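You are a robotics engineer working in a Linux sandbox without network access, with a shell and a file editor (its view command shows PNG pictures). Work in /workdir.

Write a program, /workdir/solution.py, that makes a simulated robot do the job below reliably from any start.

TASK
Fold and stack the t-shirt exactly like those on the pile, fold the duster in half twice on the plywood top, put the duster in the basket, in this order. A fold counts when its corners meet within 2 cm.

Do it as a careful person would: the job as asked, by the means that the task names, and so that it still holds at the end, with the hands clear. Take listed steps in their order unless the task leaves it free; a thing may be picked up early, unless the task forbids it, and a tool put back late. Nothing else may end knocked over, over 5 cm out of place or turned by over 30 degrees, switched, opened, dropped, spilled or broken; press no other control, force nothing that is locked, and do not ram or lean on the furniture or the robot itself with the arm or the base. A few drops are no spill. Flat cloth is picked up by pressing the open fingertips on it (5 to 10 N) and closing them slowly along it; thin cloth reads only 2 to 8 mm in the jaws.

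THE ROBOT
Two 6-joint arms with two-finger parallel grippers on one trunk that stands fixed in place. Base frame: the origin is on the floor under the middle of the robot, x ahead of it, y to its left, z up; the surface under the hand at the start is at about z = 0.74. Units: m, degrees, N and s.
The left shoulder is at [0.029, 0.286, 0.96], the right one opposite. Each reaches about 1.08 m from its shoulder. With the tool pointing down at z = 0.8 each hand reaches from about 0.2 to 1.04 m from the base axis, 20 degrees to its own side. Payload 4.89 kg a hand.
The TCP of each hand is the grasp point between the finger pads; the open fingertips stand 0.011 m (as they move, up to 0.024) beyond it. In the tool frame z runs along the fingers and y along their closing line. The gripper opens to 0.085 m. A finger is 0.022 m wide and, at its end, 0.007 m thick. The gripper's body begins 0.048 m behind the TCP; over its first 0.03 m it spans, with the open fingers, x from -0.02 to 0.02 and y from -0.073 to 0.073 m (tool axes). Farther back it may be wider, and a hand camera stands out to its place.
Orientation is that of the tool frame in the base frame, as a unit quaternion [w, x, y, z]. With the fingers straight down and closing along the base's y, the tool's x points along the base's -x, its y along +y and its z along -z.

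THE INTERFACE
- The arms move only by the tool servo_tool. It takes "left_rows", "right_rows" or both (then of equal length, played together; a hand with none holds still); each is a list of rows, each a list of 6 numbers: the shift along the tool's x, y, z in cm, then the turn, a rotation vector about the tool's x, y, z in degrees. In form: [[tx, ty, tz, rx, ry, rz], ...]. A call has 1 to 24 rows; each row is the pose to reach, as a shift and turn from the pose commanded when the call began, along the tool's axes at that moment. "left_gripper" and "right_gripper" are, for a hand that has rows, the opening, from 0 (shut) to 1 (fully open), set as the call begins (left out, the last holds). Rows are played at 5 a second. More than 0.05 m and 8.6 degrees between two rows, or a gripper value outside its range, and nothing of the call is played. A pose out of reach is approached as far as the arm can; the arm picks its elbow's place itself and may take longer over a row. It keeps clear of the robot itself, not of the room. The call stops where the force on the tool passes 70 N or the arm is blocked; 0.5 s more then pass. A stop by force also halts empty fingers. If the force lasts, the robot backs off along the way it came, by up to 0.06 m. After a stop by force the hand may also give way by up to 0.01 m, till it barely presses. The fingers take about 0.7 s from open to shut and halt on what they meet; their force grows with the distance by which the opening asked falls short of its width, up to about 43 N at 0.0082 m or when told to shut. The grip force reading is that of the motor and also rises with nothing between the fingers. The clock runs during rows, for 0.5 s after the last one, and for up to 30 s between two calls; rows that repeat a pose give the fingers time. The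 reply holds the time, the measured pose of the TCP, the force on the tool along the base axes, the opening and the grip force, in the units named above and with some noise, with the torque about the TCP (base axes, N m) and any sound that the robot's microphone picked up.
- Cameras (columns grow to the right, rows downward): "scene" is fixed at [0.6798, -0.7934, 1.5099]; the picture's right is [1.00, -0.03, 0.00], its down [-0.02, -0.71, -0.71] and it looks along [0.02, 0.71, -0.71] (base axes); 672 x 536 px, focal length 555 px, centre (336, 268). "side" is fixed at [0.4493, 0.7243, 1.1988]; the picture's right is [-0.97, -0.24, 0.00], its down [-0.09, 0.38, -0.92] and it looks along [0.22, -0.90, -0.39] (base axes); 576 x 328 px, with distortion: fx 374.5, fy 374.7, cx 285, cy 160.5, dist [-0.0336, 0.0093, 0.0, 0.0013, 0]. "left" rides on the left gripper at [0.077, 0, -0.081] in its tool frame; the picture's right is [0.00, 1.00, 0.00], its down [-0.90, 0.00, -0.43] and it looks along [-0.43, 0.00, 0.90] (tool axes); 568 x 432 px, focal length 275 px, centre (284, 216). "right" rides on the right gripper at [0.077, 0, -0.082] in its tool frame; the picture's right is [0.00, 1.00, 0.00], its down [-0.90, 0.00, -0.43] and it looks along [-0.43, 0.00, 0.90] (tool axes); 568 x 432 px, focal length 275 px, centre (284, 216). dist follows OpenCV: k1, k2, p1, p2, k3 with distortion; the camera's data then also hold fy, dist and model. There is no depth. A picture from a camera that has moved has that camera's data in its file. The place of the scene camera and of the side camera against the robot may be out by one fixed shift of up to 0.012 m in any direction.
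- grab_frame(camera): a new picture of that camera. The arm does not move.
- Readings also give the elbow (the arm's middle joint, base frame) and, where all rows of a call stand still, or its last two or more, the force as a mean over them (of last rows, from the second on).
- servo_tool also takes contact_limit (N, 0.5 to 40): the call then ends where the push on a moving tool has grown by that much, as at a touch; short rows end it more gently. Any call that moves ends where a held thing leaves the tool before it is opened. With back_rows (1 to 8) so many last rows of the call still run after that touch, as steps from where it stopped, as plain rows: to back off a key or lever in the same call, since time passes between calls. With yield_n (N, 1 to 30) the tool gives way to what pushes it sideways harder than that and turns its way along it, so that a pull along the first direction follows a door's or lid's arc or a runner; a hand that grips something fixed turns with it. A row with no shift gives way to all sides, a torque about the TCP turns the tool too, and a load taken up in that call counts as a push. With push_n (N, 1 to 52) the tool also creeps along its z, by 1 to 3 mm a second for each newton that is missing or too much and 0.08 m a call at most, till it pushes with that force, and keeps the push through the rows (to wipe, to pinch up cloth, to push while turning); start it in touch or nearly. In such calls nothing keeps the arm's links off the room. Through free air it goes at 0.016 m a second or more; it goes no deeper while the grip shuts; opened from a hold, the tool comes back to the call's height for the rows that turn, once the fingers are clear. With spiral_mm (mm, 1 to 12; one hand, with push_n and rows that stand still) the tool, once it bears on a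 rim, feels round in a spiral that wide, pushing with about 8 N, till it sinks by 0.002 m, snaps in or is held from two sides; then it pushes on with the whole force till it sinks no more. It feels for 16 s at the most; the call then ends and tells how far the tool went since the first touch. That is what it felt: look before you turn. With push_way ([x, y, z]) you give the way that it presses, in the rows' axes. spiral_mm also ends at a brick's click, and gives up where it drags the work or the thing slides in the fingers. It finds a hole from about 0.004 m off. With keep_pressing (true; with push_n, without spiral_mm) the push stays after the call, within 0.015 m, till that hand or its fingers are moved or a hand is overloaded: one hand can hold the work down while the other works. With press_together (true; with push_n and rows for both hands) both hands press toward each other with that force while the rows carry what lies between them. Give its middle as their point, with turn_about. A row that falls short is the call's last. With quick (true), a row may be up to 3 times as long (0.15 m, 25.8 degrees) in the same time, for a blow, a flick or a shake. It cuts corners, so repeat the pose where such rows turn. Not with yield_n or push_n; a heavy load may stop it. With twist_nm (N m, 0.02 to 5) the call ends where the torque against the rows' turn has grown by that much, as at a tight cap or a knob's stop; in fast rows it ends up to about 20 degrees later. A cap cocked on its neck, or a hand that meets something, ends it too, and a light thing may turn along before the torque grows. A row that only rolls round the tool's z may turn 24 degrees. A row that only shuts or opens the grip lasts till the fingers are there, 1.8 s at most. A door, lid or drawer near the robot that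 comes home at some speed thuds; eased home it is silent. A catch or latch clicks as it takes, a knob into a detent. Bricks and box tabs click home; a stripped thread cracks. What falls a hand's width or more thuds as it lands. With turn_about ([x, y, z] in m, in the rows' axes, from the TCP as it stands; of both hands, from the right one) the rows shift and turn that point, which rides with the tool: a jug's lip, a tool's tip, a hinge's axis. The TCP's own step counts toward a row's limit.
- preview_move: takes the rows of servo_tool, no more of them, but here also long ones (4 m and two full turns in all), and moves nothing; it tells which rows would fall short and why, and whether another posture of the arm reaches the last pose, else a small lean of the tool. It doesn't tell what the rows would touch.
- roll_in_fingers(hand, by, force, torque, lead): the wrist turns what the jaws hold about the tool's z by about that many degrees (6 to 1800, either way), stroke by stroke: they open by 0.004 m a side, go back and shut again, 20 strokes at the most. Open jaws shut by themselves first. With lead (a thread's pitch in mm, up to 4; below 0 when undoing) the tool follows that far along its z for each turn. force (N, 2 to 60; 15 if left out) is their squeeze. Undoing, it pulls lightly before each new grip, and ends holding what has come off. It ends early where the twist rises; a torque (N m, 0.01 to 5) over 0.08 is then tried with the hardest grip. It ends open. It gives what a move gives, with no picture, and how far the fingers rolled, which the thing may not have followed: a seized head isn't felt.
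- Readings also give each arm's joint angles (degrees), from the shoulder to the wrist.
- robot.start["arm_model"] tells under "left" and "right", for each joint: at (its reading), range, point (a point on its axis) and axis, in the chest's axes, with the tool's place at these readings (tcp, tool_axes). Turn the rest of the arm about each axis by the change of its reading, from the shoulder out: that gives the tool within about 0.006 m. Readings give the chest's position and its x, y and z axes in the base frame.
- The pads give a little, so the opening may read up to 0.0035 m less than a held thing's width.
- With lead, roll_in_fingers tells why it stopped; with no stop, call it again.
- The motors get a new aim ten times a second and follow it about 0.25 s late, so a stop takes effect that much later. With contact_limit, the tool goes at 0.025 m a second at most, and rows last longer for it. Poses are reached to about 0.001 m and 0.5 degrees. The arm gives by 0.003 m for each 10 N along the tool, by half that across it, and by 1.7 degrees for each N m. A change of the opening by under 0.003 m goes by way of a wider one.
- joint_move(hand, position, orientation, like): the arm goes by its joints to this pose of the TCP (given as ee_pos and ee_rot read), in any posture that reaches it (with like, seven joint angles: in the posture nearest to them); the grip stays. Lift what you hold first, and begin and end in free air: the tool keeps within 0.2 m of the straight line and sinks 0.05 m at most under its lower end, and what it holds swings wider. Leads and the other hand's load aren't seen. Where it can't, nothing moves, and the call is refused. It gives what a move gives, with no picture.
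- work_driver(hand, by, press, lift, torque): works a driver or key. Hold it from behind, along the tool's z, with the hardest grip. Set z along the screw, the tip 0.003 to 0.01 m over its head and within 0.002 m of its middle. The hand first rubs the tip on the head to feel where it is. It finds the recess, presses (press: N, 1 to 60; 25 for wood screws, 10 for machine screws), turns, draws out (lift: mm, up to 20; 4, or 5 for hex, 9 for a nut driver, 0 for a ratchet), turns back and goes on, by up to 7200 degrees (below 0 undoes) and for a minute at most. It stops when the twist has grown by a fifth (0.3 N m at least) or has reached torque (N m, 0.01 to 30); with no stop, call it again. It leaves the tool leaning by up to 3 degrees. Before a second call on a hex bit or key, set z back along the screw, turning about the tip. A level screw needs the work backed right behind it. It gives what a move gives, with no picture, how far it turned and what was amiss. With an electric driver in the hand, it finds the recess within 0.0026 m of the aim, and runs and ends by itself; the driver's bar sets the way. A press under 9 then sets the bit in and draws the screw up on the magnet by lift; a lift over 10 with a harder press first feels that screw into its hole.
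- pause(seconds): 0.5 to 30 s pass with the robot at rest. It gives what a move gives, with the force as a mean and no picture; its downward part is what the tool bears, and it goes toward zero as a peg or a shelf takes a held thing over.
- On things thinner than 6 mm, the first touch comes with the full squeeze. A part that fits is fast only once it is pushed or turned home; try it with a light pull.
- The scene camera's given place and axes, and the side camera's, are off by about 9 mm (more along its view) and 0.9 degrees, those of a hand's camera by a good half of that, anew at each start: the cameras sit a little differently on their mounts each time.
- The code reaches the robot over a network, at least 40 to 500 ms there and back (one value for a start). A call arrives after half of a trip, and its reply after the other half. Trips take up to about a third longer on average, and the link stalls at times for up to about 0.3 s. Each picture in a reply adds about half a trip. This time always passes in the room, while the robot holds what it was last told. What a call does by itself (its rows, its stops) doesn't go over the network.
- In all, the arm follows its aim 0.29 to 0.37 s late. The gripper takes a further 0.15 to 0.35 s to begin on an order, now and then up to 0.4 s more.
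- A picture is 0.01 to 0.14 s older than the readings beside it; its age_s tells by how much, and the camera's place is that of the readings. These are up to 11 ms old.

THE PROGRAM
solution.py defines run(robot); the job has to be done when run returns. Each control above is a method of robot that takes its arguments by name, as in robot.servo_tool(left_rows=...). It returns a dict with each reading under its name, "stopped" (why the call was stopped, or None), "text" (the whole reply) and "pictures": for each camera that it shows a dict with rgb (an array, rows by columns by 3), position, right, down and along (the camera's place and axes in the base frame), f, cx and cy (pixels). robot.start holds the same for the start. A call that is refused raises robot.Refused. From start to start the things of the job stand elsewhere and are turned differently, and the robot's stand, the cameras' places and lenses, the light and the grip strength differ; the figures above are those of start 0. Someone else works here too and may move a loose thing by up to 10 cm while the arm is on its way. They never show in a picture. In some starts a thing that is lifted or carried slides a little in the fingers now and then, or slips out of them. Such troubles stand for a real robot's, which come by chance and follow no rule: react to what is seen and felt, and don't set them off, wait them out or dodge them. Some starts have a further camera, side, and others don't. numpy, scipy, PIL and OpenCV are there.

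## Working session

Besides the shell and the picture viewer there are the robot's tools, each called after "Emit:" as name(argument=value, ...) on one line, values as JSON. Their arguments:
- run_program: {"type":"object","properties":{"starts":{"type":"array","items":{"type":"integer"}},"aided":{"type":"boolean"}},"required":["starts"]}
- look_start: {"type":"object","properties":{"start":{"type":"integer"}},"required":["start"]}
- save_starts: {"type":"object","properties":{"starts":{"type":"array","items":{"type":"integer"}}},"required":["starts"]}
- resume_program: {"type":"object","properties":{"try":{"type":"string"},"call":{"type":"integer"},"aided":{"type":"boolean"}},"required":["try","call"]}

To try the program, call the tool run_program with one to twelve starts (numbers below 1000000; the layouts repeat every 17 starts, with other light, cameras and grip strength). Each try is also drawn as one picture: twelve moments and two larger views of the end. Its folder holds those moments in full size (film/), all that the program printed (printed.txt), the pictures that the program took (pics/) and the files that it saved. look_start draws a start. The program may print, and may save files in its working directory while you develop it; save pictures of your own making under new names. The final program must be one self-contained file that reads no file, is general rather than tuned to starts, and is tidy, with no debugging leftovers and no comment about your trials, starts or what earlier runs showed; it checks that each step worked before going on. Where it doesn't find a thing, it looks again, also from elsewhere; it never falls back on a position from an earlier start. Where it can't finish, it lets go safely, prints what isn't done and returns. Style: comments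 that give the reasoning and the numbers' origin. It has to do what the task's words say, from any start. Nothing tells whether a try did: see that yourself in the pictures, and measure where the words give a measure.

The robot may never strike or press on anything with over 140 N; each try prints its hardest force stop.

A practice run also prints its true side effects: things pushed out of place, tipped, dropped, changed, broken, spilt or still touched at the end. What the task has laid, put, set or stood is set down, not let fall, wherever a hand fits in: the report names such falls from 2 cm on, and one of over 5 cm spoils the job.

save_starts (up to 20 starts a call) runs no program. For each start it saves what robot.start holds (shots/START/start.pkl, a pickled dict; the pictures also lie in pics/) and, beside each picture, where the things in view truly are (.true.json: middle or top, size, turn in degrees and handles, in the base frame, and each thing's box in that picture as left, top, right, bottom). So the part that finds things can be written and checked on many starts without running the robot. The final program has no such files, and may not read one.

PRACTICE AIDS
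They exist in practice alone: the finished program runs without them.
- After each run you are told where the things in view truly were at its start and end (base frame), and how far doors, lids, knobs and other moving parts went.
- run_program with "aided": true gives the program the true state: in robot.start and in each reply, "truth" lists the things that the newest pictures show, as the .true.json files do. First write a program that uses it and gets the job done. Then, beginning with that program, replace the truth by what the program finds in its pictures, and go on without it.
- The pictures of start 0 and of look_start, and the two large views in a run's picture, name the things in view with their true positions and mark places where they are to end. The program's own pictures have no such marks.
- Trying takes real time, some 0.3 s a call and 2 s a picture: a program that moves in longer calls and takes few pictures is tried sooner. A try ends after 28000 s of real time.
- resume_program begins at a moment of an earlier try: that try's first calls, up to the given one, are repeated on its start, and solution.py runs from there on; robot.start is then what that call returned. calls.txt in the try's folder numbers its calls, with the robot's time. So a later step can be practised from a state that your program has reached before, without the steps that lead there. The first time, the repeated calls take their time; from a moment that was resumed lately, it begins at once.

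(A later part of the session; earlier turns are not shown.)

```bash
cd /workdir && cat src/f_job.py
```

```text
# --------------------------------------------------------------------------------------- the steps

class Hold:
    """How the two hands hold a crease that runs along v of a frame; the jaws close along u.

    They pinch at half to either side of the origin and then draw apart by spread each, so that the
    crease doesn't sag. With vee each leans toward the other, which keeps the wrists apart. The
    turns are their yaws against u: at (-90, 90) both cameras are on the outside.
    """

    def __init__(self, half, spread, vee=(0, 0), turns=(-90, 90)):
        self.half, self.spread, self.vee, self.turns = half, spread, vee, turns

    def at(self, frame, u=0.0, height=0.0, tilt=0.0):
        """Both hands' poses. With tilt the fingers lean toward +u."""
        half = self.half + self.spread * (height > 0)
        return {hand: pose(frame.point(u, side * half), height, frame.angle + turn,
                           tilt * frame.u - side * inward * frame.v)
                for hand, side, inward, turn in zip(HANDS, (1, -1), self.vee, self.turns)}


# How to pinch: the jaws' first opening, the push, and the least and most that they then read.
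# Less is a miss, or the top layer alone. More is a wad, which squeezes out when it is lifted.
ONE_LAYER = dict(width=0.04, force=7, reads=(0.0015, 0.0065))
TWO_LAYERS = dict(width=0.06, force=7, reads=(0.0055, 0.014))
THIN_LAYER = dict(width=0.045, force=7, reads=(0.0014, 0.0065))
TWO_THIN_LAYERS = dict(width=0.045, force=7, reads=(0.003, 0.009))
CREASE_EDGE = dict(width=0.04, force=3, reads=(0.003, 0.009))
GRIP_V, LAY_TILT, BITE = 0.085, 0, 0.025
TILT = 25    # fingers that point along the laid cloth leave its crease lying, not standing
# Where the duster's first crease goes: clear of the pile, and askew so that both arms reach the
# second crease from its two ends.
DUSTER_PLACE = Frame((0.565, -0.355), 60)


class Job:
    def __init__(self, robot):
        self.arms = Arms(robot)
        self.eye = Eye(robot, self.arms)
        self.taken_from = None    # the poses in which the cloth was last pinched
        self.pile = self.basket = self.duster = self.find_packet = None

    def pick_up(self, seen, spots, lift, width, force, reads, floor=0.0):
        """Pinch the cloth at the spots and take it through the stations of the lift."""
        arms = self.arms
        arms.go(*({hand: at_height(spot, height) for hand, spot in spots.items()}
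                  for height in (0.17, 0.09)), opening=WIDEST, rest=2)
        if self.eye.has_moved(seen):
            raise Interrupted("the cloth has been moved")
        self.taken_from, loose = spots, spots
        for _ in range(4):
            openings = arms.pinch(loose, width, floor, force)
            loose = {hand: spots[hand] for hand in loose if not reads[0] < openings[hand] < reads[1]}
            if not loose:
                try:
                    return arms.go(*lift, step=0.035)
                except Interrupted:
                    # Cloth that slips early falls back where it was and can be pinched again.
                    loose = {hand: spots[hand] for hand in spots if hand not in arms.holding}
                    if not loose or arms.at["right"][2] > floor + 0.1:
                        raise
                    arms.go({hand: at_height(spot, floor + 0.01) for hand, spot in spots.items()})
            arms.let_go(width, list(loose), rise=0.025)
        raise Interrupted("the fingers get no hold of the cloth")

    def put_back(self):
        """Lay what the hands still hold where it was taken from, and leave them open and high."""
        arms = self.arms
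        height = max(arms.at[hand][2] for hand in HANDS)
        if arms.holding:
            arms.holding.clear()
            arms.go(*({hand: at_height(spot, level) for hand, spot in self.taken_from.items()}
                      for level in (height, 0.018)), step=0.03)
        arms.let_go(0.04, rise=max(0.0, 0.15 - min(arms.at[hand][2] for hand in HANDS)))

    def step(self, name, seen, find, act, find_result):
        """Act on the thing seen and give the result found. While that isn't there and the thing is
        found as it was before, try again."""
        for _ in range(4):
            if seen is None:
                break
            try:
                act(seen)
                result = find_result()
                if result:
                    return result
                print(f"{name}: it doesn't lie as it should")
            except Interrupted as trouble:
                print(f"{name}: {trouble}")
                self.put_back()
            seen = find()
        raise Unfinished(f"couldn't {name}")

    # ----- the shirt

    def find_pile(self, height=PILE_TOP / 2, slack=0.025):    # it is widest half way up
        return self.eye.find(FOLDED_SHIRT, self.eye.orange, height, range(-45, 46, 3), OVER_PILE,
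                             slack)

    def find_shirt(self, shape, angles):
        return self.eye.find(shape, self.eye.orange, 0.003, angles, OVER_TABLE, slack=0.02,
                             beside=self.pile)

    def fold_and_stack_shirt(self):
        self.eye.calibrate()
        self.pile = self.find_pile()
        if not self.pile:
            raise Unfinished("the pile isn't to be seen")
        find_flat = partial(self.find_shirt, FLAT_SHIRT, range(-180, 180, 5))
        shirt = find_flat()
        if not shirt:
            raise Unfinished("no flat t-shirt is to be seen")
        # The shirt lies across in front of the robot; its collar points left or right.
        collar_left = shirt.frame.u[1] > 0
        angles = np.arange(-45, 46, 3) + (90 if collar_left else -90)
        near_folded = (FOLDED_SIDE, OPEN_SIDE) if collar_left else (OPEN_SIDE, FOLDED_SIDE)
        find_half = partial(self.find_shirt, shirt_shape(*near_folded), angles)
        find_strip = partial(self.find_shirt, STRIP, angles)
        shirt = self.step("fold the shirt's near side", shirt, find_flat, self.fold_near_side,
                          find_half)
        self.step("fold the shirt's far side", shirt, find_half, self.fold_far_side, find_strip)
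        self.pile = self.find_pile() or self.pile
        shirt = find_strip()
        if shirt and self.beyond_left_hand(shirt) > 0.03:
            shirt = self.step("draw the shirt within reach", shirt, find_strip, self.draw_nearer,
                              find_strip)
        self.pile = self.step("stack the shirt", shirt, find_strip, self.stack, self.find_stack)

    @staticmethod
    def across(shirt):
        """The shirt's frame, turned so that u runs across it away from the robot."""
        return shirt.frame.shifted(0, turn=-90 * np.sign(shirt.frame.u[1]))

    def fold_side(self, shirt, crease, lift, lay):
        # 0.31 to either side is 0.025 inside the hem and the shoulder. The cameras are inside.
        hold = Hold(0.31, 0.01, turns=(90, -90))
        self.pick_up(shirt, hold.at(crease), [hold.at(*station) for station in lift], **ONE_LAYER)
        self.arms.go(*(hold.at(*station) for station in lay), step=0.03)
        self.arms.let_go(0.03)

    def fold_near_side(self, shirt):
        """The side with its sleeve is 0.25 long and must hang clear before it is laid under. The
        same move brings the shirt toward the robot, so that the left hand reaches the far crease,
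        and close up to the pile. With the collar to the left it is turned a little toward the
        way that it will lie on the pile."""
        start = self.across(shirt)
        turn = np.clip((-10 if shirt.frame.u[1] > 0 else -2) - start.angle, -10, 10)
        end = Frame((0.46, self.pile.outline[:, 1].min() - 0.37), start.angle + turn).shifted(-SIDE)
        start = start.shifted(-SIDE)
        self.fold_side(shirt, start,
                       [(start, 0.005, 0.04), (start.toward(end, 0.3), 0.1, 0.2),
                        (start.toward(end, 0.7), 0.23, 0.31), (end, 0.3, 0.27)],
                       [(end, 0.145, 0.125, TILT / 2), (end, 0.015, 0.012, TILT)])

    def fold_far_side(self, shirt):
        """The crease goes round the first one on an arc, so the folded side stays where it is."""
        crease = self.across(shirt).shifted(SIDE)
        self.fold_side(shirt, crease,
                       [(crease, -0.008, 0.04), (crease, -0.06, 0.13), (crease, -0.15, 0.21),
                        (crease, -0.25, 0.245)],
                       [(crease, -0.12, 0.105, -TILT / 2), (crease, -0.012, 0.014, -TILT)])

    def beyond_left_hand(self, shirt):
        """How far the left end of the last crease is past the 0.89 that the hand reaches upright."""
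        return np.linalg.norm(shirt.frame.point(0, GRIP_V) - self.arms.bases["left"][:2]) - 0.89

    @staticmethod
    def strip_hold(shirt, half, spread):
        """With the collar to the left, the right wrist can't turn its camera to the outside. That
        hand then leans to make room for it."""
        if shirt.frame.u[1] > 0:
            return Hold(half, spread, vee=(1, 16), turns=(-90, -90))
        return Hold(half, spread, vee=(4, 4))

    def draw_nearer(self, shirt):
        """Draw the strip along by its left end, high enough for that end to come onto the pile."""
        way = np.sign(shirt.frame.u[1])
        end = shirt.frame.shifted(way * 0.3)
        pull = way * (self.beyond_left_hand(shirt) / 0.85 + 0.01)    # 0.85 of it is toward the arm
        hold = self.strip_hold(shirt, 0.105, 0.003)
        self.pick_up(shirt, hold.at(end),
                     [hold.at(end, share * pull, height)
                      for share, height in ((0.15, 0.04), (0.6, 0.07), (1, PILE_TOP + 0.015))],
                     **{**TWO_LAYERS, "width": 0.04, "reads": (0.0015, 0.012)})
        self.arms.let_go(0.04)

    def stack(self, shirt):
        """Lift the strip by its middle till both halves hang (0.365), and lay it on the pile from
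        the collar's end to the crease's. At 0.085 from its middle the fingers take a side flap
        along, and clear the sleeves."""
        strip, pile = shirt.frame, self.pile.frame
        hold = self.strip_hold(shirt, GRIP_V, 0.004)
        way = np.sign(strip.u[1])
        self.pick_up(shirt, hold.at(strip),
                     [hold.at(strip, way * u, height)
                      for u, height in ((0, 0.03), (0.04, 0.2), (0.11, 0.41))], **TWO_LAYERS)
        halfway = Frame(pile.point(0.33, -0.19), (strip.angle + pile.angle) / 2)
        self.arms.go(hold.at(halfway, 0, 0.43), hold.at(pile, 0.382, 0.41), step=0.035)
        pleat = TWO_LAYERS["width"] / 2 - 0.005
        self.arms.go(hold.at(pile, 0.372, PILE_TOP + 0.348 - pleat),
                     hold.at(pile, 0.095 + pleat, PILE_TOP + 0.085, LAY_TILT / 2),
                     hold.at(pile, pleat, PILE_TOP + 0.022, LAY_TILT), step=0.03)
        self.arms.let_go(0.035)

    def find_stack(self):
        """The pile, if the shirt on it hasn't changed its outline."""
        stack = self.find_pile(PILE_TOP + 0.015, slack=0.035)
        if stack and np.abs(stack.outline - self.pile.outline).max() < 0.035:
            return stack
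        return None

    # ----- the duster

    def find_basket(self):
        return self.eye.find(BASKET, self.eye.pale, RIM, range(-45, 46, 3), OVER_BASKET,
                             slack=0.015, share=0.45)    # the far sides may be against the wall

    def find_on_plywood(self, frame, size):
        """The folded duster, laid near the frame's origin with its length along u."""
        viewpoints = [(frame.origin, 0.12 + 0.65 * max(size), DUSTER_PLACE.angle),
                      (frame.origin, 0.45, 0), OVER_TABLE[2]]
        return self.eye.find_duster(frame.angle, 0.006, viewpoints, size)

    def fold_duster(self):
        find_flat = partial(self.eye.find_duster, 0, 0.006, OVER_BASKET)
        flat = find_flat()
        if not flat:
            raise Unfinished("no flat duster is to be seen")
        length, width = np.ptp(flat.shape, axis=0)
        strip = DUSTER_PLACE.shifted(length / 4, turn=-90)
        find_half = partial(self.find_on_plywood, strip, (width, length / 2))
        half = self.step("fold the duster once", flat, find_flat, self.fold_once, find_half)
        self.find_packet = partial(self.find_on_plywood, strip.shifted(-0.02),
                                   (width / 2, length / 2))
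        self.duster = self.step("fold the duster again", half, find_half, self.fold_again,
                                self.find_packet)

    @staticmethod
    def middle_line(duster):
        """The frame of the line that halves the duster, and half that line's length. The edges are
        wavy, so the line's ends are taken from the rim."""
        rim = duster.frame.local(duster.edges)
        ends = rim[np.abs(rim[:, 0]) < 0.012, 1]
        return duster.frame.shifted(0, (ends.max() + ends.min()) / 2), np.ptp(ends) / 2

    def lay(self, hold, frame, hanging, floor=0.0):
        """Lay down what hangs so that its crease ends at the frame's origin, the rest toward +u.

        The hands travel 1.3 times what they sink. That draws every layer taut from the crease, and
        so their corners together.
        """
        self.arms.go(hold.at(frame, 1.25 * hanging, floor + 0.9 * hanging, TILT / 2),
                     hold.at(frame, 0.35 * hanging, floor + 0.28 * hanging, TILT),
                     hold.at(frame, 0, floor + 0.013, TILT), step=0.025)
        self.arms.let_go(0.028)

    def fold_once(self, duster):
        """Lift the duster out by its middle line and lay it on the plywood, one half under."""
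        line, half = self.middle_line(duster)
        hanging = duster.shape[:, 0].max()
        hold = Hold(half - 0.025, 0.002, turns=(-90, -90))
        clear = hanging + RIM + 0.05
        self.pick_up(duster, hold.at(line), [hold.at(line, 0, 0.04), hold.at(line, -0.03, clear)],
                     floor=0.004, **THIN_LAYER)
        start = DUSTER_PLACE.shifted(1.65 * hanging)
        self.arms.go(hold.at(line.toward(start, 0.75), 0, clear), hold.at(start, 0, hanging + 0.03),
                     step=0.035, rest=1)
        self.lay(hold, DUSTER_PLACE, hanging)

    def fold_again(self, duster):
        line, half = self.middle_line(duster)
        hanging = duster.shape[:, 0].max()
        hold = Hold(half - 0.02, 0.002, vee=(14, 14))
        self.pick_up(duster, hold.at(line),
                     [hold.at(line, 0.005, 0.04), hold.at(line, 0.04, 0.83 * hanging, TILT / 2),
                      hold.at(line, 0.1, hanging, TILT / 2)], floor=0.002, **TWO_THIN_LAYERS)
        self.lay(hold, line.shifted(0.1 - 1.3 * hanging), hanging)

    def put_duster_away(self):
        self.step("put the duster in the basket", self.duster, self.find_packet,
                  self.carry_to_basket, self.find_in_basket)

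    def carry_to_basket(self, duster):
        """Take the packet by its last crease, one finger on the plywood's side of it. A bite of
        0.025 under a light push makes the crease stand up in the jaws with all four layers; a
        deeper or harder one would roll it up and fan the layers out."""
        self.basket = self.find_basket()
        if not self.basket:
            raise Unfinished("the basket isn't to be seen")
        hanging, width = np.ptp(duster.shape, axis=0)
        hold = Hold(width / 2 - 0.02, 0.002, vee=(14, 14))
        rim = duster.frame.local(duster.edges)
        left, right = (duster.frame.point(rim[np.abs(rim[:, 1] - v) < 0.008, 0].min(), v)
                       for v in (hold.half, -hold.half))
        crease = Frame((left + right) / 2, heading(left - right) - 90)
        clear = hanging + RIM + 0.05
        self.pick_up(duster, hold.at(crease, BITE - CREASE_EDGE["width"] / 2),
                     [hold.at(crease, *station) for station in
                      ((0.02, 0.05), (0.09, hanging), (0.12, clear))], floor=0.002, **CREASE_EDGE)
        end = self.basket.frame.shifted(-hanging / 2)
        self.arms.go(hold.at(end, 0.1, clear, 15), hold.at(end, 0.16, hanging + 0.03, TILT),
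                     step=0.035, rest=1)
        self.arms.go(hold.at(end, 0.135, 0.85 * hanging, TILT), hold.at(end, 0.035, 0.04, 20),
                     hold.at(end, 0.005, 0.02, 15), step=0.025)
        self.arms.let_go(0.03, rise=0.15)

    def find_in_basket(self):
        centre = self.basket.frame
        duster = self.eye.find_duster(centre.angle, 0.012, [(centre.point(-0.02), 0.3, 180)]
                                      + OVER_BASKET, np.ptp(self.duster.shape, axis=0))
        return duster if duster and self.basket.covers(duster.edges, -0.01).all() else None


def run(robot):
    job = Job(robot)
    tasks = [("fold and stack the t-shirt", job.fold_and_stack_shirt),
             ("fold the duster twice", job.fold_duster),
             ("put the duster in the basket", job.put_duster_away)]
    try:
        while tasks:
            tasks[0][1]()
            print("Done:", tasks.pop(0)[0])
    except (Unfinished, Interrupted, robot.Refused) as reason:
        print(f"Stopped: {reason}. Not done:", "; ".join(name for name, _ in tasks))
        with suppress(Interrupted, robot.Refused):
            job.put_back()
```

```bash
cd /workdir && cat src/c_view.py src/d_find.py src/e_eye.py
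```

```text
# ---------------------------------------------------------------------------------------- pictures

RED, GREEN, BLUE = range(3)


class View:
    """A hand camera's picture, with the error of the camera's mount taken out.

    The mount's error is a shift (m) and a turn (radians) along the camera's own axes.
    """

    def __init__(self, picture, mount=np.zeros(6)):
        self.picture = picture
        self.rgb = cv2.GaussianBlur(np.asarray(picture["rgb"], np.float32), (0, 0), 0.7)
        # In glare the red of shirt and plywood runs into the top of the scale. Their green and
        # blue then tell what it would be: the rule is fitted to well-lit pictures of both.
        red, green, blue = np.moveaxis(self.rgb, -1, 0)
        guess = 0.78 * green * (green / (blue + 1)) ** 1.85
        self.rgb[..., RED] = np.where(red > 248, np.maximum(red, guess), red)
        axes = np.array([picture["right"], picture["down"], picture["along"]])
        self.place = np.array(picture["position"]) + mount[:3] @ axes
        self.axes = Rotation.from_rotvec(mount[3:]).as_matrix() @ axes
        self.focal = picture["f"]
        self.centre = np.array([picture["cx"], picture["cy"]]) - 0.5    # to pixel indices

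    def pixels(self, points, height):
        points = np.asarray(points, float)
        rays = (points - self.place[:2]) @ self.axes[:, :2].T
        rays += (TABLE + height - self.place[2]) * self.axes[:, 2]
        return self.centre + self.focal * rays[..., :2] / np.maximum(rays[..., 2:], 1e-3)

    def ground(self, pixels, height):
        slopes = (np.asarray(pixels, float) - self.centre) / self.focal
        rays = slopes @ self.axes[:2] + self.axes[2]
        drop = np.minimum(rays[..., 2:], -1e-3)
        return self.place[:2] + rays[..., :2] * (TABLE + height - self.place[2]) / drop

    def shows(self, pixels):
        """Which pixels are in the picture and clear of the hand's own open fingers.

        The fingertips come up to a slope of 0.14 below the axis and leave a gap of 0.3 to either
        side; the palm begins at 0.63. Each figure is cut by 0.06 for the mount's play.
        """
        x, y = np.moveaxis((pixels - self.centre) / self.focal, -1, 0)
        inside = np.all(np.abs(pixels - self.centre) < self.centre - 3, axis=-1)
        return inside & ((y < 0.08) | (np.abs(x) < 0.24) & (y < 0.57))

    def tint(self, channel, against):
        """How far one colour channel outweighs another, from -1 to 1, whatever the brightness."""
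        one, other = self.rgb[..., channel], self.rgb[..., against]
        return (one - other) / (one + other + 8)

    def on_table(self, image, points, height):
        """The image's values at these points, and which of the points the view shows."""
        pixels = self.pixels(points, height)
        return sample(image.astype(np.float32), pixels), self.shows(pixels)


def sample(image, pixels):
    columns, rows = np.moveaxis(np.atleast_2d(pixels).astype(np.float32), -1, 0)
    return cv2.remap(image, np.atleast_2d(columns), np.atleast_2d(rows), cv2.INTER_LINEAR,
                     borderMode=cv2.BORDER_REPLICATE).reshape(pixels.shape[:-1] + image.shape[2:])


def grid(xs, ys, step):
    return np.stack(np.meshgrid(np.arange(*xs, step), np.arange(*ys, step), indexing="ij"), -1)


def find_mount(pictures, area):
    """The mount's error that makes pictures of one flat area, taken from several poses, agree.

    The cameras sit some 5 mm and 0.5 degrees off. A crease that is 5 mm off parts the corners by
    10 mm, half of what is allowed, so the error is worth measuring.
    """
    points = grid(*area, 0.003)
    mount = np.zeros(6)
    play = np.r_[[0.005] * 3, [np.radians(0.5)] * 3]
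    for blur in (0.009, 0.003):    # first wide enough to bridge the error, then sharp
        views = [View(picture, mount) for picture in pictures]
        details = []
        for view in views:
            sigma = blur * view.focal / (view.place[2] - TABLE)
            layers = np.dstack([np.log(view.rgb[..., GREEN] + 8), 4 * view.tint(RED, GREEN)])
            details.append(cv2.GaussianBlur(layers, (0, 0), sigma)
                           - cv2.GaussianBlur(layers, (0, 0), 2 * sigma))
        margin = np.ones((int(3 * blur / 0.003) * 2 + 1,) * 2, np.uint8)
        seen = np.array([cv2.erode(view.shows(view.pixels(points, 0.002)).astype(np.uint8), margin)
                         for view in views], bool)
        strength = np.max([np.abs(sample(detail, view.pixels(points, 0.002))).sum(-1) * mask
                           for view, detail, mask in zip(views, details, seen)], axis=0)
        strength[seen.sum(0) < 2] = 0
        chosen = np.argsort(strength, axis=None)[-6000:]    # the edges, the print and the knots
        spots, weights = points.reshape(-1, 2)[chosen], seen.reshape(len(views), -1, 1)[:, chosen]

        def disagreement(trial):
            values = np.array([sample(detail, View(picture, trial * play).pixels(spots, 0.002))
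                               for picture, detail in zip(pictures, details)])
            mean = (values * weights).sum(0) / np.maximum(weights.sum(0), 1)
            return np.r_[((values - mean) * weights).ravel() / 0.01, trial]

        def slopes(trial):    # remap rounds to 1/32 pixel, so the differences need long steps
            return np.array([(disagreement(trial + step) - disagreement(trial - step)) / 0.2
                             for step in 0.1 * np.eye(6)]).T

        mount = play * least_squares(disagreement, mount / play, slopes, loss="soft_l1",
                                     max_nfev=12, xtol=1e-3).x
    return mount



# ------------------------------------------------------------------------------------------ shapes
# All measured in the pictures. A shirt's frame has u from the hem toward the collar, and its
# origin in the middle of the crease that halves it.

PILE_SIDE = 0.143    # the shirts on the pile are twice this wide
SIDE = 0.131         # the side creases; they open out by 0.015 toward the ends while the shirt hangs
CREASE = 0.335       # from the hem; this brings the hem's corners under the ends of the shoulders
PILE_TOP = 0.04      # two folded shirts
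RIM = 0.055          # the basket's height
NECK = [(0.688, 0.09), (0.70, 0.08), (0.686, 0.04), (0.681, 0.0)]
OPEN_SIDE = [(0, 0.248), (0.415, 0.249), (0.399, 0.297), (0.532, 0.381), (0.645, 0.211)] + NECK
FOLDED_SIDE = [(0, SIDE), (0.673, SIDE)] + NECK
PILED_SIDE = [(CREASE, PILE_SIDE), (0.669, PILE_SIDE)] + NECK


def shirt_shape(left, right):
    return np.vstack([left, np.multiply(right, [1, -1])[-2::-1]]) - [CREASE, 0]


def rectangle(length, width):
    return np.array([(-1, -1), (1, -1), (1, 1), (-1, 1)]) * [length / 2, width / 2]


FLAT_SHIRT = shirt_shape(OPEN_SIDE, OPEN_SIDE)
STRIP = shirt_shape(FOLDED_SIDE, FOLDED_SIDE)
FOLDED_SHIRT = shirt_shape(PILED_SIDE, PILED_SIDE)
BASKET = rectangle(0.29, 0.33)


def rims_of(view, mask, height):
    """The rims of the mask's patches, largest first, as points on the plane at that height.

    Each comes with whether the view shows all of it. Patches under 400 pixels are noise.
    """
    fine = cv2.resize(mask.astype(np.float32), None, fx=2, fy=2).round().astype(np.uint8)
    rims = cv2.findContours(fine, cv2.RETR_EXTERNAL, cv2.CHAIN_APPROX_NONE)[0]
    rims = [rim[::2, 0] / 2 - 0.25 for rim in sorted(rims, key=cv2.contourArea, reverse=True)
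            if cv2.contourArea(rim) > 4 * 400]
    return [(view.ground(rim[view.shows(rim)], height), view.shows(rim).all()) for rim in rims]


def distance_to(polygon, points):
    """How far each point is from the polygon's rim."""
    spans = np.roll(polygon, -1, axis=0) - polygon
    offsets = points[..., None, :] - polygon
    share = np.clip((offsets * spans).sum(-1) / np.maximum((spans ** 2).sum(-1), 1e-9), 0, 1)
    return np.linalg.norm(offsets - share[..., None] * spans, axis=-1).min(-1)


def along(polygon, step=0.005):
    return np.vstack([np.linspace(start, end, int(np.linalg.norm(end - start) / step) + 1, False)
                      for start, end in zip(polygon, np.roll(polygon, -1, axis=0))])


def search(view, mask, shape, height, angles):
    """The frame, to 1 cm, in which the shape is most filled by the mask and least bordered by it."""
    step = 0.01
    cells = int(np.linalg.norm(shape, axis=1).max() / step) + 5
    points = grid(*np.add(PLYWOOD, [-cells * step, cells * step]), step)
    values, shown = view.on_table(mask, points, height)
    votes = (2 * values - 1) * (shown & on_plywood(points))
    best = -np.inf
    for angle in angles:
        stamp = np.zeros((2 * cells + 1,) * 2, np.float32)
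        corners = Frame((0, 0), angle).world(shape)[:, ::-1] / step + cells
        cv2.fillPoly(stamp, [np.round(16 * corners).astype(np.int32)], 1, shift=4)
        stamp = 2 * stamp - cv2.dilate(stamp, np.ones((7, 7), np.uint8))
        scores = cv2.matchTemplate(votes, stamp, cv2.TM_CCORR)
        if scores.max() > best:
            best = scores.max()
            row, column = np.unravel_index(scores.argmax(), scores.shape)
            frame = Frame(points[row + cells, column + cells], angle)
    return frame


def refine(frame, shape, edges):
    """Shift and turn the frame till the shape lies on the edge points near it."""
    for band in (0.04, 0.02):
        near = edges[distance_to(shape, frame.local(edges)) < band]
        if len(near) < 20:
            break

        def misses(trial):    # the angle is scaled to move the rim about as much as the shifts do
            return distance_to(shape, Frame(trial[:2], 100 * trial[2]).local(near))

        fit = least_squares(misses, np.r_[frame.origin, frame.angle / 100], loss="cauchy",
                            f_scale=band / 4).x
        frame = Frame(fit[:2], 100 * fit[2])
    return frame


def corner_frame(rim, angle):
    """A four-cornered cloth's frame, with u near the given angle, and its corners in that frame.

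    Folded along v, a cloth that is a little skew misses by its length times the error in the one
    pair of edges and by its width times that in the other. So each pair counts by its square.
    """
    angle += wrap(cv2.minAreaRect(rim.astype(np.float32))[2] - angle, 90)
    corners = rim[np.argmax(Frame((0, 0), angle).local(rim) @ rectangle(2, 2).T, axis=0)]
    spans = rectangle(1, 1).T @ corners
    errors = wrap(np.array([heading(spans[0]), heading(spans[1]) - 90]) - angle)
    frame = Frame(corners.mean(0), angle + np.average(errors, weights=(spans ** 2).sum(1)))
    return frame, frame.local(corners)


# ----------------------------------------------------------------------------------------- looking
# All measuring is done with the right hand's camera, whose error can be found by moving it.
# A viewpoint is the point on the table that it looks at, its distance and the hand's yaw.

PARKED = pose((0.42, 0.33), 0.33)    # the left hand waits beside the table, out of the picture
OVER_TABLE = [((0.58, -0.45), 0.6, 0), ((0.58, -0.45), 0.6, 90), ((0.5, -0.3), 0.62, -90)]
OVER_PILE = [((0.44, 0.06), 0.55, 90), ((0.5, -0.02), 0.6, 0), ((0.5, 0.0), 0.6, 180)]
OVER_BASKET = [((0.82, 0.07), 0.5, 180), ((0.78, 0.0), 0.6, 90), ((0.76, -0.02), 0.6, 0)]
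# A layer that is 0.02 out of place shows as about that much in the outline; the edges are wavy.
DUSTER_SLACK = 0.018


class Sighting:
    """A thing as one view shows it: its frame, its shape in that frame, and its rim's points."""

    def __init__(self, view, colour, height, frame, shape, edges):
        self.view, self.colour, self.height = view, colour, height
        self.frame, self.shape, self.edges = frame, shape, edges
        self.outline = frame.world(shape)

    def covers(self, points, margin):
        outline = self.outline.astype(np.float32)
        depths = [cv2.pointPolygonTest(outline, point, True)
                  for point in points.reshape(-1, 2).tolist()]
        return np.reshape(depths, points.shape[:-1]) > -margin


class Eye:
    """Finds the things with the right hand's camera."""

    def __init__(self, robot, arms):
        self.robot, self.arms = robot, arms
        self.mount = self.orange_level = self.pale_level = None

    def picture(self):
        return self.robot.grab_frame(camera="right")["pictures"]["right"]

    def picture_from(self, point, distance, yaw):
        """The camera sits 0.077 beside the fingers and 0.105 behind their tips. The middle of what
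        they leave free of its picture is 10 degrees off their line. That ray is aimed at the point,
        from as nearly above as the arm reaches."""
        cos, sin = unit(10)
        tips_to_point = [0.077 - distance * sin, 0, distance * cos - 0.105]
        for extra in range(30):
            spot = pose(point, 0, yaw, extra * self.arms.outward("right", point) - 10 * unit(yaw))
            spot[:3] -= tool_at(spot)[1].apply(tips_to_point)
            if self.arms.reaches("right", spot):
                break
        self.arms.go({"left": PARKED, "right": spot}, opening=WIDEST, step=0.045, rest=2)
        return self.picture()

    def calibrate(self):
        """Measure how the camera sits on the hand and how it sees the colours."""
        point, far, _ = OVER_TABLE[0]
        area = ((0.27, 1.0), (-1.05, -0.2))    # clear of the pile and the basket, which stand up
        for _ in range(3):
            pictures = [self.picture_from(point, *stance) for stance in
                        ((far, 0), (0.33, -90), (0.42, 0), (0.33, 90), (0.56, 90), (far, 0))]
            first, last = View(pictures[0]), View(pictures[-1])
            self.learn_colours(last, area)
            if not self.differ(first, last, self.orange, 0, grid(*area, 0.004)):
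                self.mount = find_mount(pictures[1:], area)
                return
        raise Unfinished("the things on the table don't keep still")

    def learn_colours(self, view, area):
        points = grid(*area, 0.005)
        redness, shown = view.on_table(view.tint(RED, GREEN), points, 0)
        level = 0.15    # plywood has 0.05 to 0.11, orange cloth 0.17 to 0.31
        for _ in range(3):
            wood, cloth = shown & (redness < level), shown & (redness >= level)
            if min(wood.sum(), cloth.sum()) > 500:
                level = 0.6 * np.median(redness[wood]) + 0.4 * np.median(redness[cloth])
        self.orange_level = level
        # The white basket is bluer than plywood by about 0.17.
        self.pale_level = np.median(view.on_table(view.tint(BLUE, RED), points, 0)[0][wood]) + 0.07

    def orange(self, view):
        return view.tint(RED, GREEN) > self.orange_level

    def pale(self, view):
        return view.tint(BLUE, RED) > self.pale_level

    @staticmethod
    def blue(view):
        return view.tint(BLUE, RED) > 0.18    # the duster has about 0.38, white 0

    @staticmethod
    def differ(before, now, colour, height, points, among=True):
        """Whether the colour has come or gone over a band wider than 0.012, on a 0.004 grid."""
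        was, shown_before = before.on_table(colour(before), points, height)
        has, shown_now = now.on_table(colour(now), points, height)
        brightness = now.rgb.max(-1)    # the other hand, which may be in the way, is black
        clear = now.on_table(brightness, points, height)[0] > 0.55 * np.median(brightness)
        changed = (np.abs(was - has) > 0.5) & shown_before & shown_now & clear & among
        return cv2.erode(changed.astype(np.uint8), np.ones((4, 4), np.uint8)).sum() > 25

    def has_moved(self, seen):
        """Whether the thing lies elsewhere now, as far as the camera sees from where it is."""
        now = View(self.picture(), self.mount)
        points = grid(*np.add.outer(now.place[:2], [-0.3, 0.3]), 0.004)
        return self.differ(seen.view, now, seen.colour, seen.height, points,
                           seen.covers(points, 0.035))

    def views(self, viewpoints):
        return (View(self.picture_from(*viewpoint), self.mount) for viewpoint in viewpoints)

    def find(self, shape, colour, height, angles, viewpoints, slack, share=0.9, beside=None):
        """The thing of that shape, or None. That share of its outline, as far as it is in view and
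        not on the thing beside it, must have an edge within the slack."""
        for view in self.views(viewpoints):
            mask = colour(view)
            edges = np.vstack([rim for rim, _ in rims_of(view, mask, height)] + [np.zeros((0, 2))])
            if beside:
                edges = edges[~beside.covers(edges, 0.02)]
            if len(edges) < 100:
                continue
            frame = refine(search(view, mask, shape, height, angles), shape, edges)
            outline = frame.world(along(shape))
            usable = view.shows(view.pixels(outline, height))
            if beside:
                usable &= ~beside.covers(outline, 0.025)
            gaps = cKDTree(edges).query(outline[usable])[0]
            if usable.mean() > 0.55 and np.mean(gaps < slack) > share:
                return Sighting(view, colour, height, frame, shape, edges)
        return None

    def find_duster(self, angle, height, viewpoints, size=None):
        """The duster, with u near the given angle, if it lies as a rectangle of that size."""
        for view in self.views(viewpoints):
            rims = [rim for rim, whole in rims_of(view, self.blue(view), height)
                    if whole and on_plywood(rim.mean(0))]
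            if rims:
                frame, corners = corner_frame(rims[0], angle)
                shape = rectangle(*(2 * np.abs(corners).mean(0) if size is None else size))
                if distance_to(shape, frame.local(rims[0])).max() < DUSTER_SLACK:
                    return Sighting(view, self.blue, height, frame, shape, rims[0])
        return None
```

```bash
cd /workdir && cat dev/m7.py dev/mock.py dev/vary.py dev/peek.py dev/watch.py dev/proxy.py dev/build.sh dev/brief.sh dev/top.py
```

```text
"""whole program through the mock: python3 dev/m7.py start [dx dy dangle]"""
import os,sys,json,glob; sys.path.insert(0,'/workdir/dev'); from mock import *
exec(open('/workdir/solution.py').read()); own='Logged' in globals()
if not own: exec(open('/workdir/dev/proxy.py').read())
n=int(sys.argv[1]); os.makedirs(f'/workdir/tmp/mock_start{n}',exist_ok=True); os.chdir(f'/workdir/tmp/mock_start{n}')
find_mount=lambda *a:np.zeros(6)
T={t['name']:t for c in('scene',) for t in json.load(open(f'/workdir/shots/{n}/pics/000_{c}.true.json'))['things']}
SH={0:((0.595,-0.477),96.9),1:((0.589,-0.448),-90.5),2:((0.605,-0.483),80.5),3:((0.592,-0.436),-91.2),4:((0.598,-0.443),-101),5:((0.605,-0.48),96.3),6:((0.593,-0.48),84.8),7:((0.599,-0.482),98.3),8:((0.6,-0.478),90.7),9:((0.603,-0.438),-90.1),15:((0.593,-0.446),-81.5),16:((0.581,-0.431),-81.1)}
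d=[float(a) for a in sys.argv[2:5]] or [0,0,0]
k=Frame(T['wash basket']['top'][:2],T['wash basket']['yaw']+90)
W=dict(shirt=(Frame(np.add(SH[n][0],d[:2]),SH[n][1]+d[2]),FLAT_SHIRT,0.003),duster=(k,rectangle(0.254,0.29),0.006))
O=(235,130,80); B=(60,100,190); PILE=Frame((0.25,0.091),0)
def paint(m):
    return [(PILE.world(FOLDED_SHIRT),0.04,O),(k.world(BASKET),RIM,(200,200,200))]+[(f.world(s),z,c) for (f,s,z),c in((W['shirt'],O),(W['duster'],B))]
m=Mock(n,paint)
def after(name,fn):
    old=getattr(Job,name)
    def new(self,seen):
        old(self,seen); fn(self)
    setattr(Job,name,new)
def line(j):
    l,r=j.arms.at['left'][:2],j.arms.at['right'][:2]; return Frame((l+r)/2,heading(l-r)-90)
def near(j):
    up=W['shirt'][0].u[1]>0; f=line(j).shifted(SIDE-0.015,turn=90 if up else -90)
    W['shirt']=(f,shirt_shape(*((FOLDED_SIDE,OPEN_SIDE) if up else (OPEN_SIDE,FOLDED_SIDE))),0.003)
after('fold_near_side',near)
after('fold_far_side',lambda j:W.update(shirt=(W['shirt'][0],STRIP,0.003)))
after('draw_nearer',lambda j:W.update(shirt=(Frame(line(j).origin,W['shirt'][0].angle).shifted(-0.3*np.sign(W['shirt'][0].u[1])),STRIP,0.003)))
after('stack',lambda j:W.update(shirt=(PILE,FOLDED_SHIRT,0.055)))
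after('fold_once',lambda j:W.update(duster=(line(j).shifted(0.06),rectangle(0.127,0.29),0.006)))
after('fold_again',lambda j:W.update(duster=(line(j).shifted(0.07),rectangle(0.145,0.127),0.006)))
after('carry_to_basket',lambda j:W.update(duster=(line(j).shifted(0.07),rectangle(0.145,0.127),0.012)))
m.held=lambda h:0.005
run(m if own else Logged(m)); print('time',round(m.t),'calls',m.n)
os.system(r"grep -B1 '!!' log.txt | grep -v '^--' | sed -E 's/ F\[[^]]*\]//g; s/(\.[0-9]{3})[0-9]+/\1/g; s/\.0,/,/g; s/ o0\.[0-9]+//g' | cut -c1-190")
"""Kinematic stand-in for the robot: checks row limits, reach, joint ranges and clearances."""
import pickle,numpy as np,cv2,sys
from scipy.spatial.transform import Rotation as Rot
class Refused(Exception): pass
def segdist(a,b,c,d):
    t=np.linspace(0,1,12)[:,None]; P=a+t*(b-a); Q=c+t*(d-c); return np.linalg.norm(P[:,None]-Q,axis=-1).min()
class Mock:
    Refused=Refused
    def __init__(s,start=0,paint=None,verbose=False):
        s.start=pickle.load(open(f'/workdir/shots/{start}/start.pkl','rb')); s.M=s.start['arm_model']; s.paint=paint; s.t=0; s.n=0; s.verbose=verbose
        s.q={h:np.array(s.M[h]['at']) for h in s.M}; s.cmd={h:s.fk(h,s.q[h])[:2] for h in s.M}; s.open={h:0.085 for h in s.M}; s.F={h:[0,0,0] for h in s.M}; s.held=lambda h:0.004; s.hook=None
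    def fk(s,h,q):
        m=s.M[h]; R=Rot.identity(); t=np.zeros(3); pts=[];axs=[]
        for j in range(7):
            p=np.array(m['point'][j])+[0,0,0.96]; a=np.array(m['axis'][j]); pts.append(R.apply(p)+t); axs.append(R.apply(a))
            r=Rot.from_rotvec(a*(q[j]-m['at'][j]),degrees=True); t=t+R.apply(p-r.apply(p)); R=R*r
        return R.apply(np.array(m['tcp'])+[0,0,0.96])+t,R*Rot.from_matrix(np.array(m['tool_axes']).T),np.array(pts),np.array(axs)
    def ik(s,h,p,R):
        q=s.q[h].copy(); rg=np.array(s.M[h]['range'])
        for i in range(12):
            p0,R0,pts,axs=s.fk(h,q); e=np.r_[p-p0,0.3*(R*R0.inv()).as_rotvec()]
            if np.linalg.norm(e)<3e-4: break
            J=np.vstack([np.cross(axs,p0-pts).T,0.3*axs.T]); q=np.clip(q+np.degrees(np.linalg.solve(J.T@J+1e-5*np.eye(7),J.T@e)),rg[:,0],rg[:,1])
        s.q[h]=q; return np.linalg.norm(e)
    def caps(s,h):
        p,R,pts,axs=s.fk(h,s.q[h]); z=R.apply([0,0,1]); x=R.apply([1,0,0]); y=R.apply([0,1,0]); c=p+0.08*x-0.09*z; w=0.02+s.open[h]/2.8
        return dict(upper=(pts[1],pts[3]-0.127*axs[1]*(1 if h=='left' else -1),0.055),fore=(pts[3],pts[4],0.045),w1=(pts[4],pts[5]+0.3*(pts[5]-pts[4]),0.04),w2=(pts[5],pts[6]+0.2*(pts[6]-pts[5]),0.04),w3=(pts[6]-0.03*z,p-0.09*z,0.04),
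                    body=(p-0.055*z-w*y,p-0.055*z+w*y,0.02),finger=(p-0.05*z,p+0.012*z,0.011),cam=(c-0.008*y,c+0.008*y,0.022))
    def reply(s,text=''):
        r={'t':s.t,'stopped':None,'text':text}
        for h in s.M:
            p,R=s.fk(h,s.q[h])[:2]; r.update({h+'_ee_pos':p.tolist(),h+'_ee_rot':np.roll(R.as_quat(),1).tolist(),h+'_opening':s.open[h],h+'_ft_force':s.F[h],h+'_joint angles':np.round(s.q[h],0).tolist()})
        return r
    def servo_tool(s,**k):
        H=[h for h in s.M if h+'_rows' in k]; n=len(k[H[0]+'_rows']); assert 1<=n<=24; s.n+=1; c0=dict(s.cmd); notes={}
        for h in H:
            assert len(k[h+'_rows'])==n
            if h+'_gripper' in k: g=k[h+'_gripper']; assert 0<=g<=1; s.open[h]=g*0.085 if g>0 else s.held(h)
            s.F[h]=[0,0,k.get('push_n',0)]
        for i in range(n):
            for h in H:
                r=np.array(k[h+'_rows'][i]); p=c0[h][0]+c0[h][1].apply(r[:3]/100); R=c0[h][1]*Rot.from_rotvec(r[3:],degrees=True)
                d,a=np.linalg.norm(p-s.cmd[h][0]),np.degrees((R*s.cmd[h][1].inv()).magnitude())
                if d>0.05 or a>8.6: raise Refused(f'row {i} {h} {d:.3f} {a:.1f}')
                s.cmd[h]=(p,R); e=s.ik(h,p,R)
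                if e>0.002: notes['short '+h]=f'{e:.3f} at {np.round(p,2)}'
                if abs(s.q[h][6])>165 or s.q[h][3]>155 or s.q[h][3]<12: notes['range '+h]=str(np.round(s.q[h]))
            L,Rr=s.caps('left'),s.caps('right')
            d,a,b=min((segdist(*L[a][:2],*Rr[b][:2])-L[a][2]-Rr[b][2],a,b) for a in L for b in Rr)
            if d<0.03 and d<notes.get('_d',1): notes['_d']=d; notes['arms']=f'{d:.3f} {a}-{b}'
            for h,C in (('left',L),('right',Rr)):
                for a,(p,q,r) in C.items():
                    for e in (p,q):
                        if e[0]+r>1.01: notes['wall '+h]=f'{a} {e[0]+r:.3f}'
                        if a!='finger' and 0.24<e[0]+r and e[0]-r<0.61 and -0.065<e[1]+r and e[1]-r<0.25 and e[2]-r<0.83: notes['pile '+h]=f'{a} z{e[2]-r:.3f}'
                        if a in('cam','w3','w2','w1') and e[2]-r<0.805: notes['low '+h]=f'{a} z{e[2]-r:.3f} at {np.round(e[:2],2)}'
        notes.pop('_d',0); s.t+=0.2*n+0.7; r=s.reply('\n'.join(f'{a}: {b}' for a,b in notes.items()) or 't:')
        if s.hook: s.hook(s,k,r)
        return r
    def grab_frame(s,camera):
        if camera not in s.M: return {'pictures':{camera:s.start['pictures'].get(camera)}}
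        p,R=s.fk(camera,s.q[camera])[:2]
        c=dict(position=p+R.apply([0.077,0,-0.082]),right=R.apply([0,1,0]),down=R.apply([-0.902,0,-0.4315]),along=R.apply([-0.4315,0,0.902]),f=275.,cx=284.,cy=216.)
        v,u=np.mgrid[:432,:568]; d=((u+.5-284)/275)[...,None]*c['right']+((v+.5-216)/275)[...,None]*c['down']+c['along']
        im=np.zeros((432,568,3),np.uint8); im[:]=(190,165,125)
        for poly,z,col in s.paint(s):
            G=c['position'][:2]+d[...,:2]*(0.74+z-c['position'][2])/np.minimum(d[...,2:],-1e-3)
            m=np.zeros((2400,1400),np.uint8); cv2.fillPoly(m,[np.round((np.array(poly)+[0,1.7])*1000).astype('i4')],1)
            im[cv2.remap(m,(G[...,0]*1000).astype('f4'),((G[...,1]+1.7)*1000).astype('f4'),cv2.INTER_NEAREST)>0]=col
        c['rgb']=im; r=s.reply(); r['pictures']={camera:c}; return r

_run2=run
def run(robot):
    n=int(re.search(r'start(\d+)',os.getcwd()).group(1)); G=globals()
    w,v,t,bite,f={0:(0.06,0.085,0,0.025,3),1:(0.06,0.075,15,0.02,3),2:(0.07,0.085,15,0.02,5),3:(0.055,0.095,10,0.025,2)}[n%4]
    TWO_LAYERS['width']=w; G.update(GRIP_V=v,LAY_TILT=t,BITE=bite); CREASE_EDGE['force']=f
    _run2(robot)
PEEK=True

def _watch(robot):
    say=robot.say
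    def show(S): return S and f"{np.round(S.frame.origin,3).tolist()} {S.frame.angle:.1f} size {np.round(np.ptp(S.shape,axis=0),3).tolist()} worst {np.round(np.percentile(distance_to(S.shape,S.frame.local(S.edges[S.covers(S.edges,0.04)])),[50,90,100]),3).tolist()}"
    def spy(cls,name,fmt):
        old=getattr(cls,name)
        def new(self,*a,**k):
            r=old(self,*a,**k); say(f'   {name}:',fmt(self,r)); return r
        setattr(cls,name,new)
    spy(Eye,'find',lambda s,r:show(r)); spy(Eye,'find_duster',lambda s,r:show(r)); spy(Eye,'has_moved',lambda s,r:r)
    spy(Eye,'calibrate',lambda s,r:(np.round(1000*s.mount,1).tolist(),round(float(s.orange_level),3)))
    spy(Arms,'pinch',lambda s,r:r)
    import builtins
    globals()['print']=lambda *a:(say('   PRINT',*a),builtins.print(*a))
    def peek(job,hand,target,eye,yaw):
        d=np.subtract(target,eye); t=np.degrees(np.arctan2(np.hypot(*d[:2]),-d[2]))
        spot=pose(eye,eye[2],yaw,(t-10)*unit(yaw)); spot[:3]-=tool_at(spot)[1].apply([0.077,0,-0.105])
        try:
            job.arms.go({hand:at_height(spot,spot[2]+0.12)},{hand:spot},rest=2,step=0.045); robot.grab_frame(camera=hand); job.arms.go({hand:at_height(spot,spot[2]+0.12)},step=0.045)
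        except Interrupted as e: say('   peek',e)
    old_fold=Job.fold_duster; old_away=Job.put_duster_away
    def fold(self):
        if PEEK:
            p=self.pile.frame; peek(self,'right',(*p.point(0.31,-0.14),0.045),(*p.point(0.31,-0.33),0.17),90)
        old_fold(self)
        if PEEK:
            G=self.duster.frame; peek(self,'right',(*G.point(0.06,0),0.0),(*G.point(0.06,-0.2),0.2),G.angle+90)
    Job.fold_duster=fold
_run=run
def run(robot):
    robot=Logged(robot); _watch(robot)
    try: _run(robot)
    except Exception:
        import traceback; robot.say('      !!',traceback.format_exc()[-600:]); print('crashed, see log')
PEEK=globals().get("PEEK",False)


import os, time, re
class Logged:
    def __init__(s,robot):
        s.r=robot; s.start=robot.start; s.Refused=robot.Refused; s.f=open('log.txt','w'); s.t0=time.time(); s.n=0; s.truth={}
        m=re.search(r'start(\d+)',os.getcwd()); s.number=int(m.group(1)) if m else 0
    def say(s,*a): s.f.write(' '.join(map(str,a))+'\n'); s.f.flush()
    def __getattr__(s,name):
        def f(**k):
            import inspect
            try: L=getattr(s.r,name)(**k)
            except Exception as e: s.say('      !! refused',name,e); raise
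            s.n+=1
            for t in L.get('truth',[]): s.truth[t['name']]=t
            tag='/'.join(f'{x.function}' for x in inspect.stack(0)[1:5][::-1] if x.function not in('call','run','job','<module>'))
            if name=='grab_frame': s.say(f"#{s.n} picture {k['camera']}"); return L
            if name=='preview_move': s.say(f"#{s.n} preview",L['text']); return L
            if k.get('push_n'): tag+=' shut' if k.get('left_gripper',k.get('right_gripper'))==0 else ' push'
            s.say(f"#{s.n} [{time.time()-s.t0:.0f}s t={L['t']:.1f}] {tag}",*[f"| {h[0]} {np.round(L[h+'_ee_pos'],3).tolist()} F{L[h+'_ft_force']} o{L[h+'_opening']}" for h in HANDS if h+'_rows' in k])
            for l in L['text'].split('\n'):
                if not l.startswith(('left_','right_','chest','t:','left joints','right joints')): s.say('      !!',l,L['left_joint angles'],L['right_joint angles'])
            return L
        return f
#!/bin/bash
# build.sh [dev files...] : solution.py = src + the dev files
cd /workdir; cat src/[a-z]_*.py "$@" > solution.py; python3 -m py_compile solution.py && echo built
#!/bin/bash
# brief.sh run : last close of each pinch, truths and warnings
for d in /workdir/runs/$1_start*; do echo "== $d"; grep -v '^#' $d/log.txt | cut -c1-${2:-220}; grep '^#.*t=' $d/log.txt | tail -1 | cut -c1-40; done
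"""top-down view of the pile: python3 dev/top.py run:start:pic ..."""
exec(open('/workdir/dev/tv.py').read())
import re
def mount_of(d):
    try: return np.array(eval(re.search(r'calibrate: (.*)',open(d+'/log.txt').read()).group(1))[0])/1000
    except Exception: return np.zeros(6)
def top(f,frame,shape,h,ur,vr,step=0.001):
    d=f.split('/pics')[0]; V=View(load(f),mount_of(d)); G=grid(ur,vr,step)[::-1,::-1]
    im=sample(V.picture['rgb'].astype('f4'),V.pixels(frame.world(G),h)).astype('u1')[...,::-1].copy()
    px=np.c_[(vr[1]-shape[:,1])/step,(ur[1]-shape[:,0])/step]-1; cv2.polylines(im,[np.round(px*16).astype('i4')],True,(0,255,0),1,cv2.LINE_AA,4)
    cv2.putText(im,d[-7:]+f[-14:-10],(5,15),0,0.5,(0,255,255),1); return im
if __name__=='__main__':
    out=[]
    for a in sys.argv[1:]:
        r,s,p=a.split(':'); out.append(top(f'/workdir/runs/{r}_start{s}/pics/{p}_right.png',Frame((0.25,0.09),0.8),FOLDED_SHIRT,0.055,(-0.04,0.42),(-0.21,0.21)))
    while len(out)%4: out.append(0*out[0])
    cv2.imwrite('/workdir/tmp/m.png',np.vstack([np.hstack(out[i:i+4]) for i in range(0,len(out),4)]))
```

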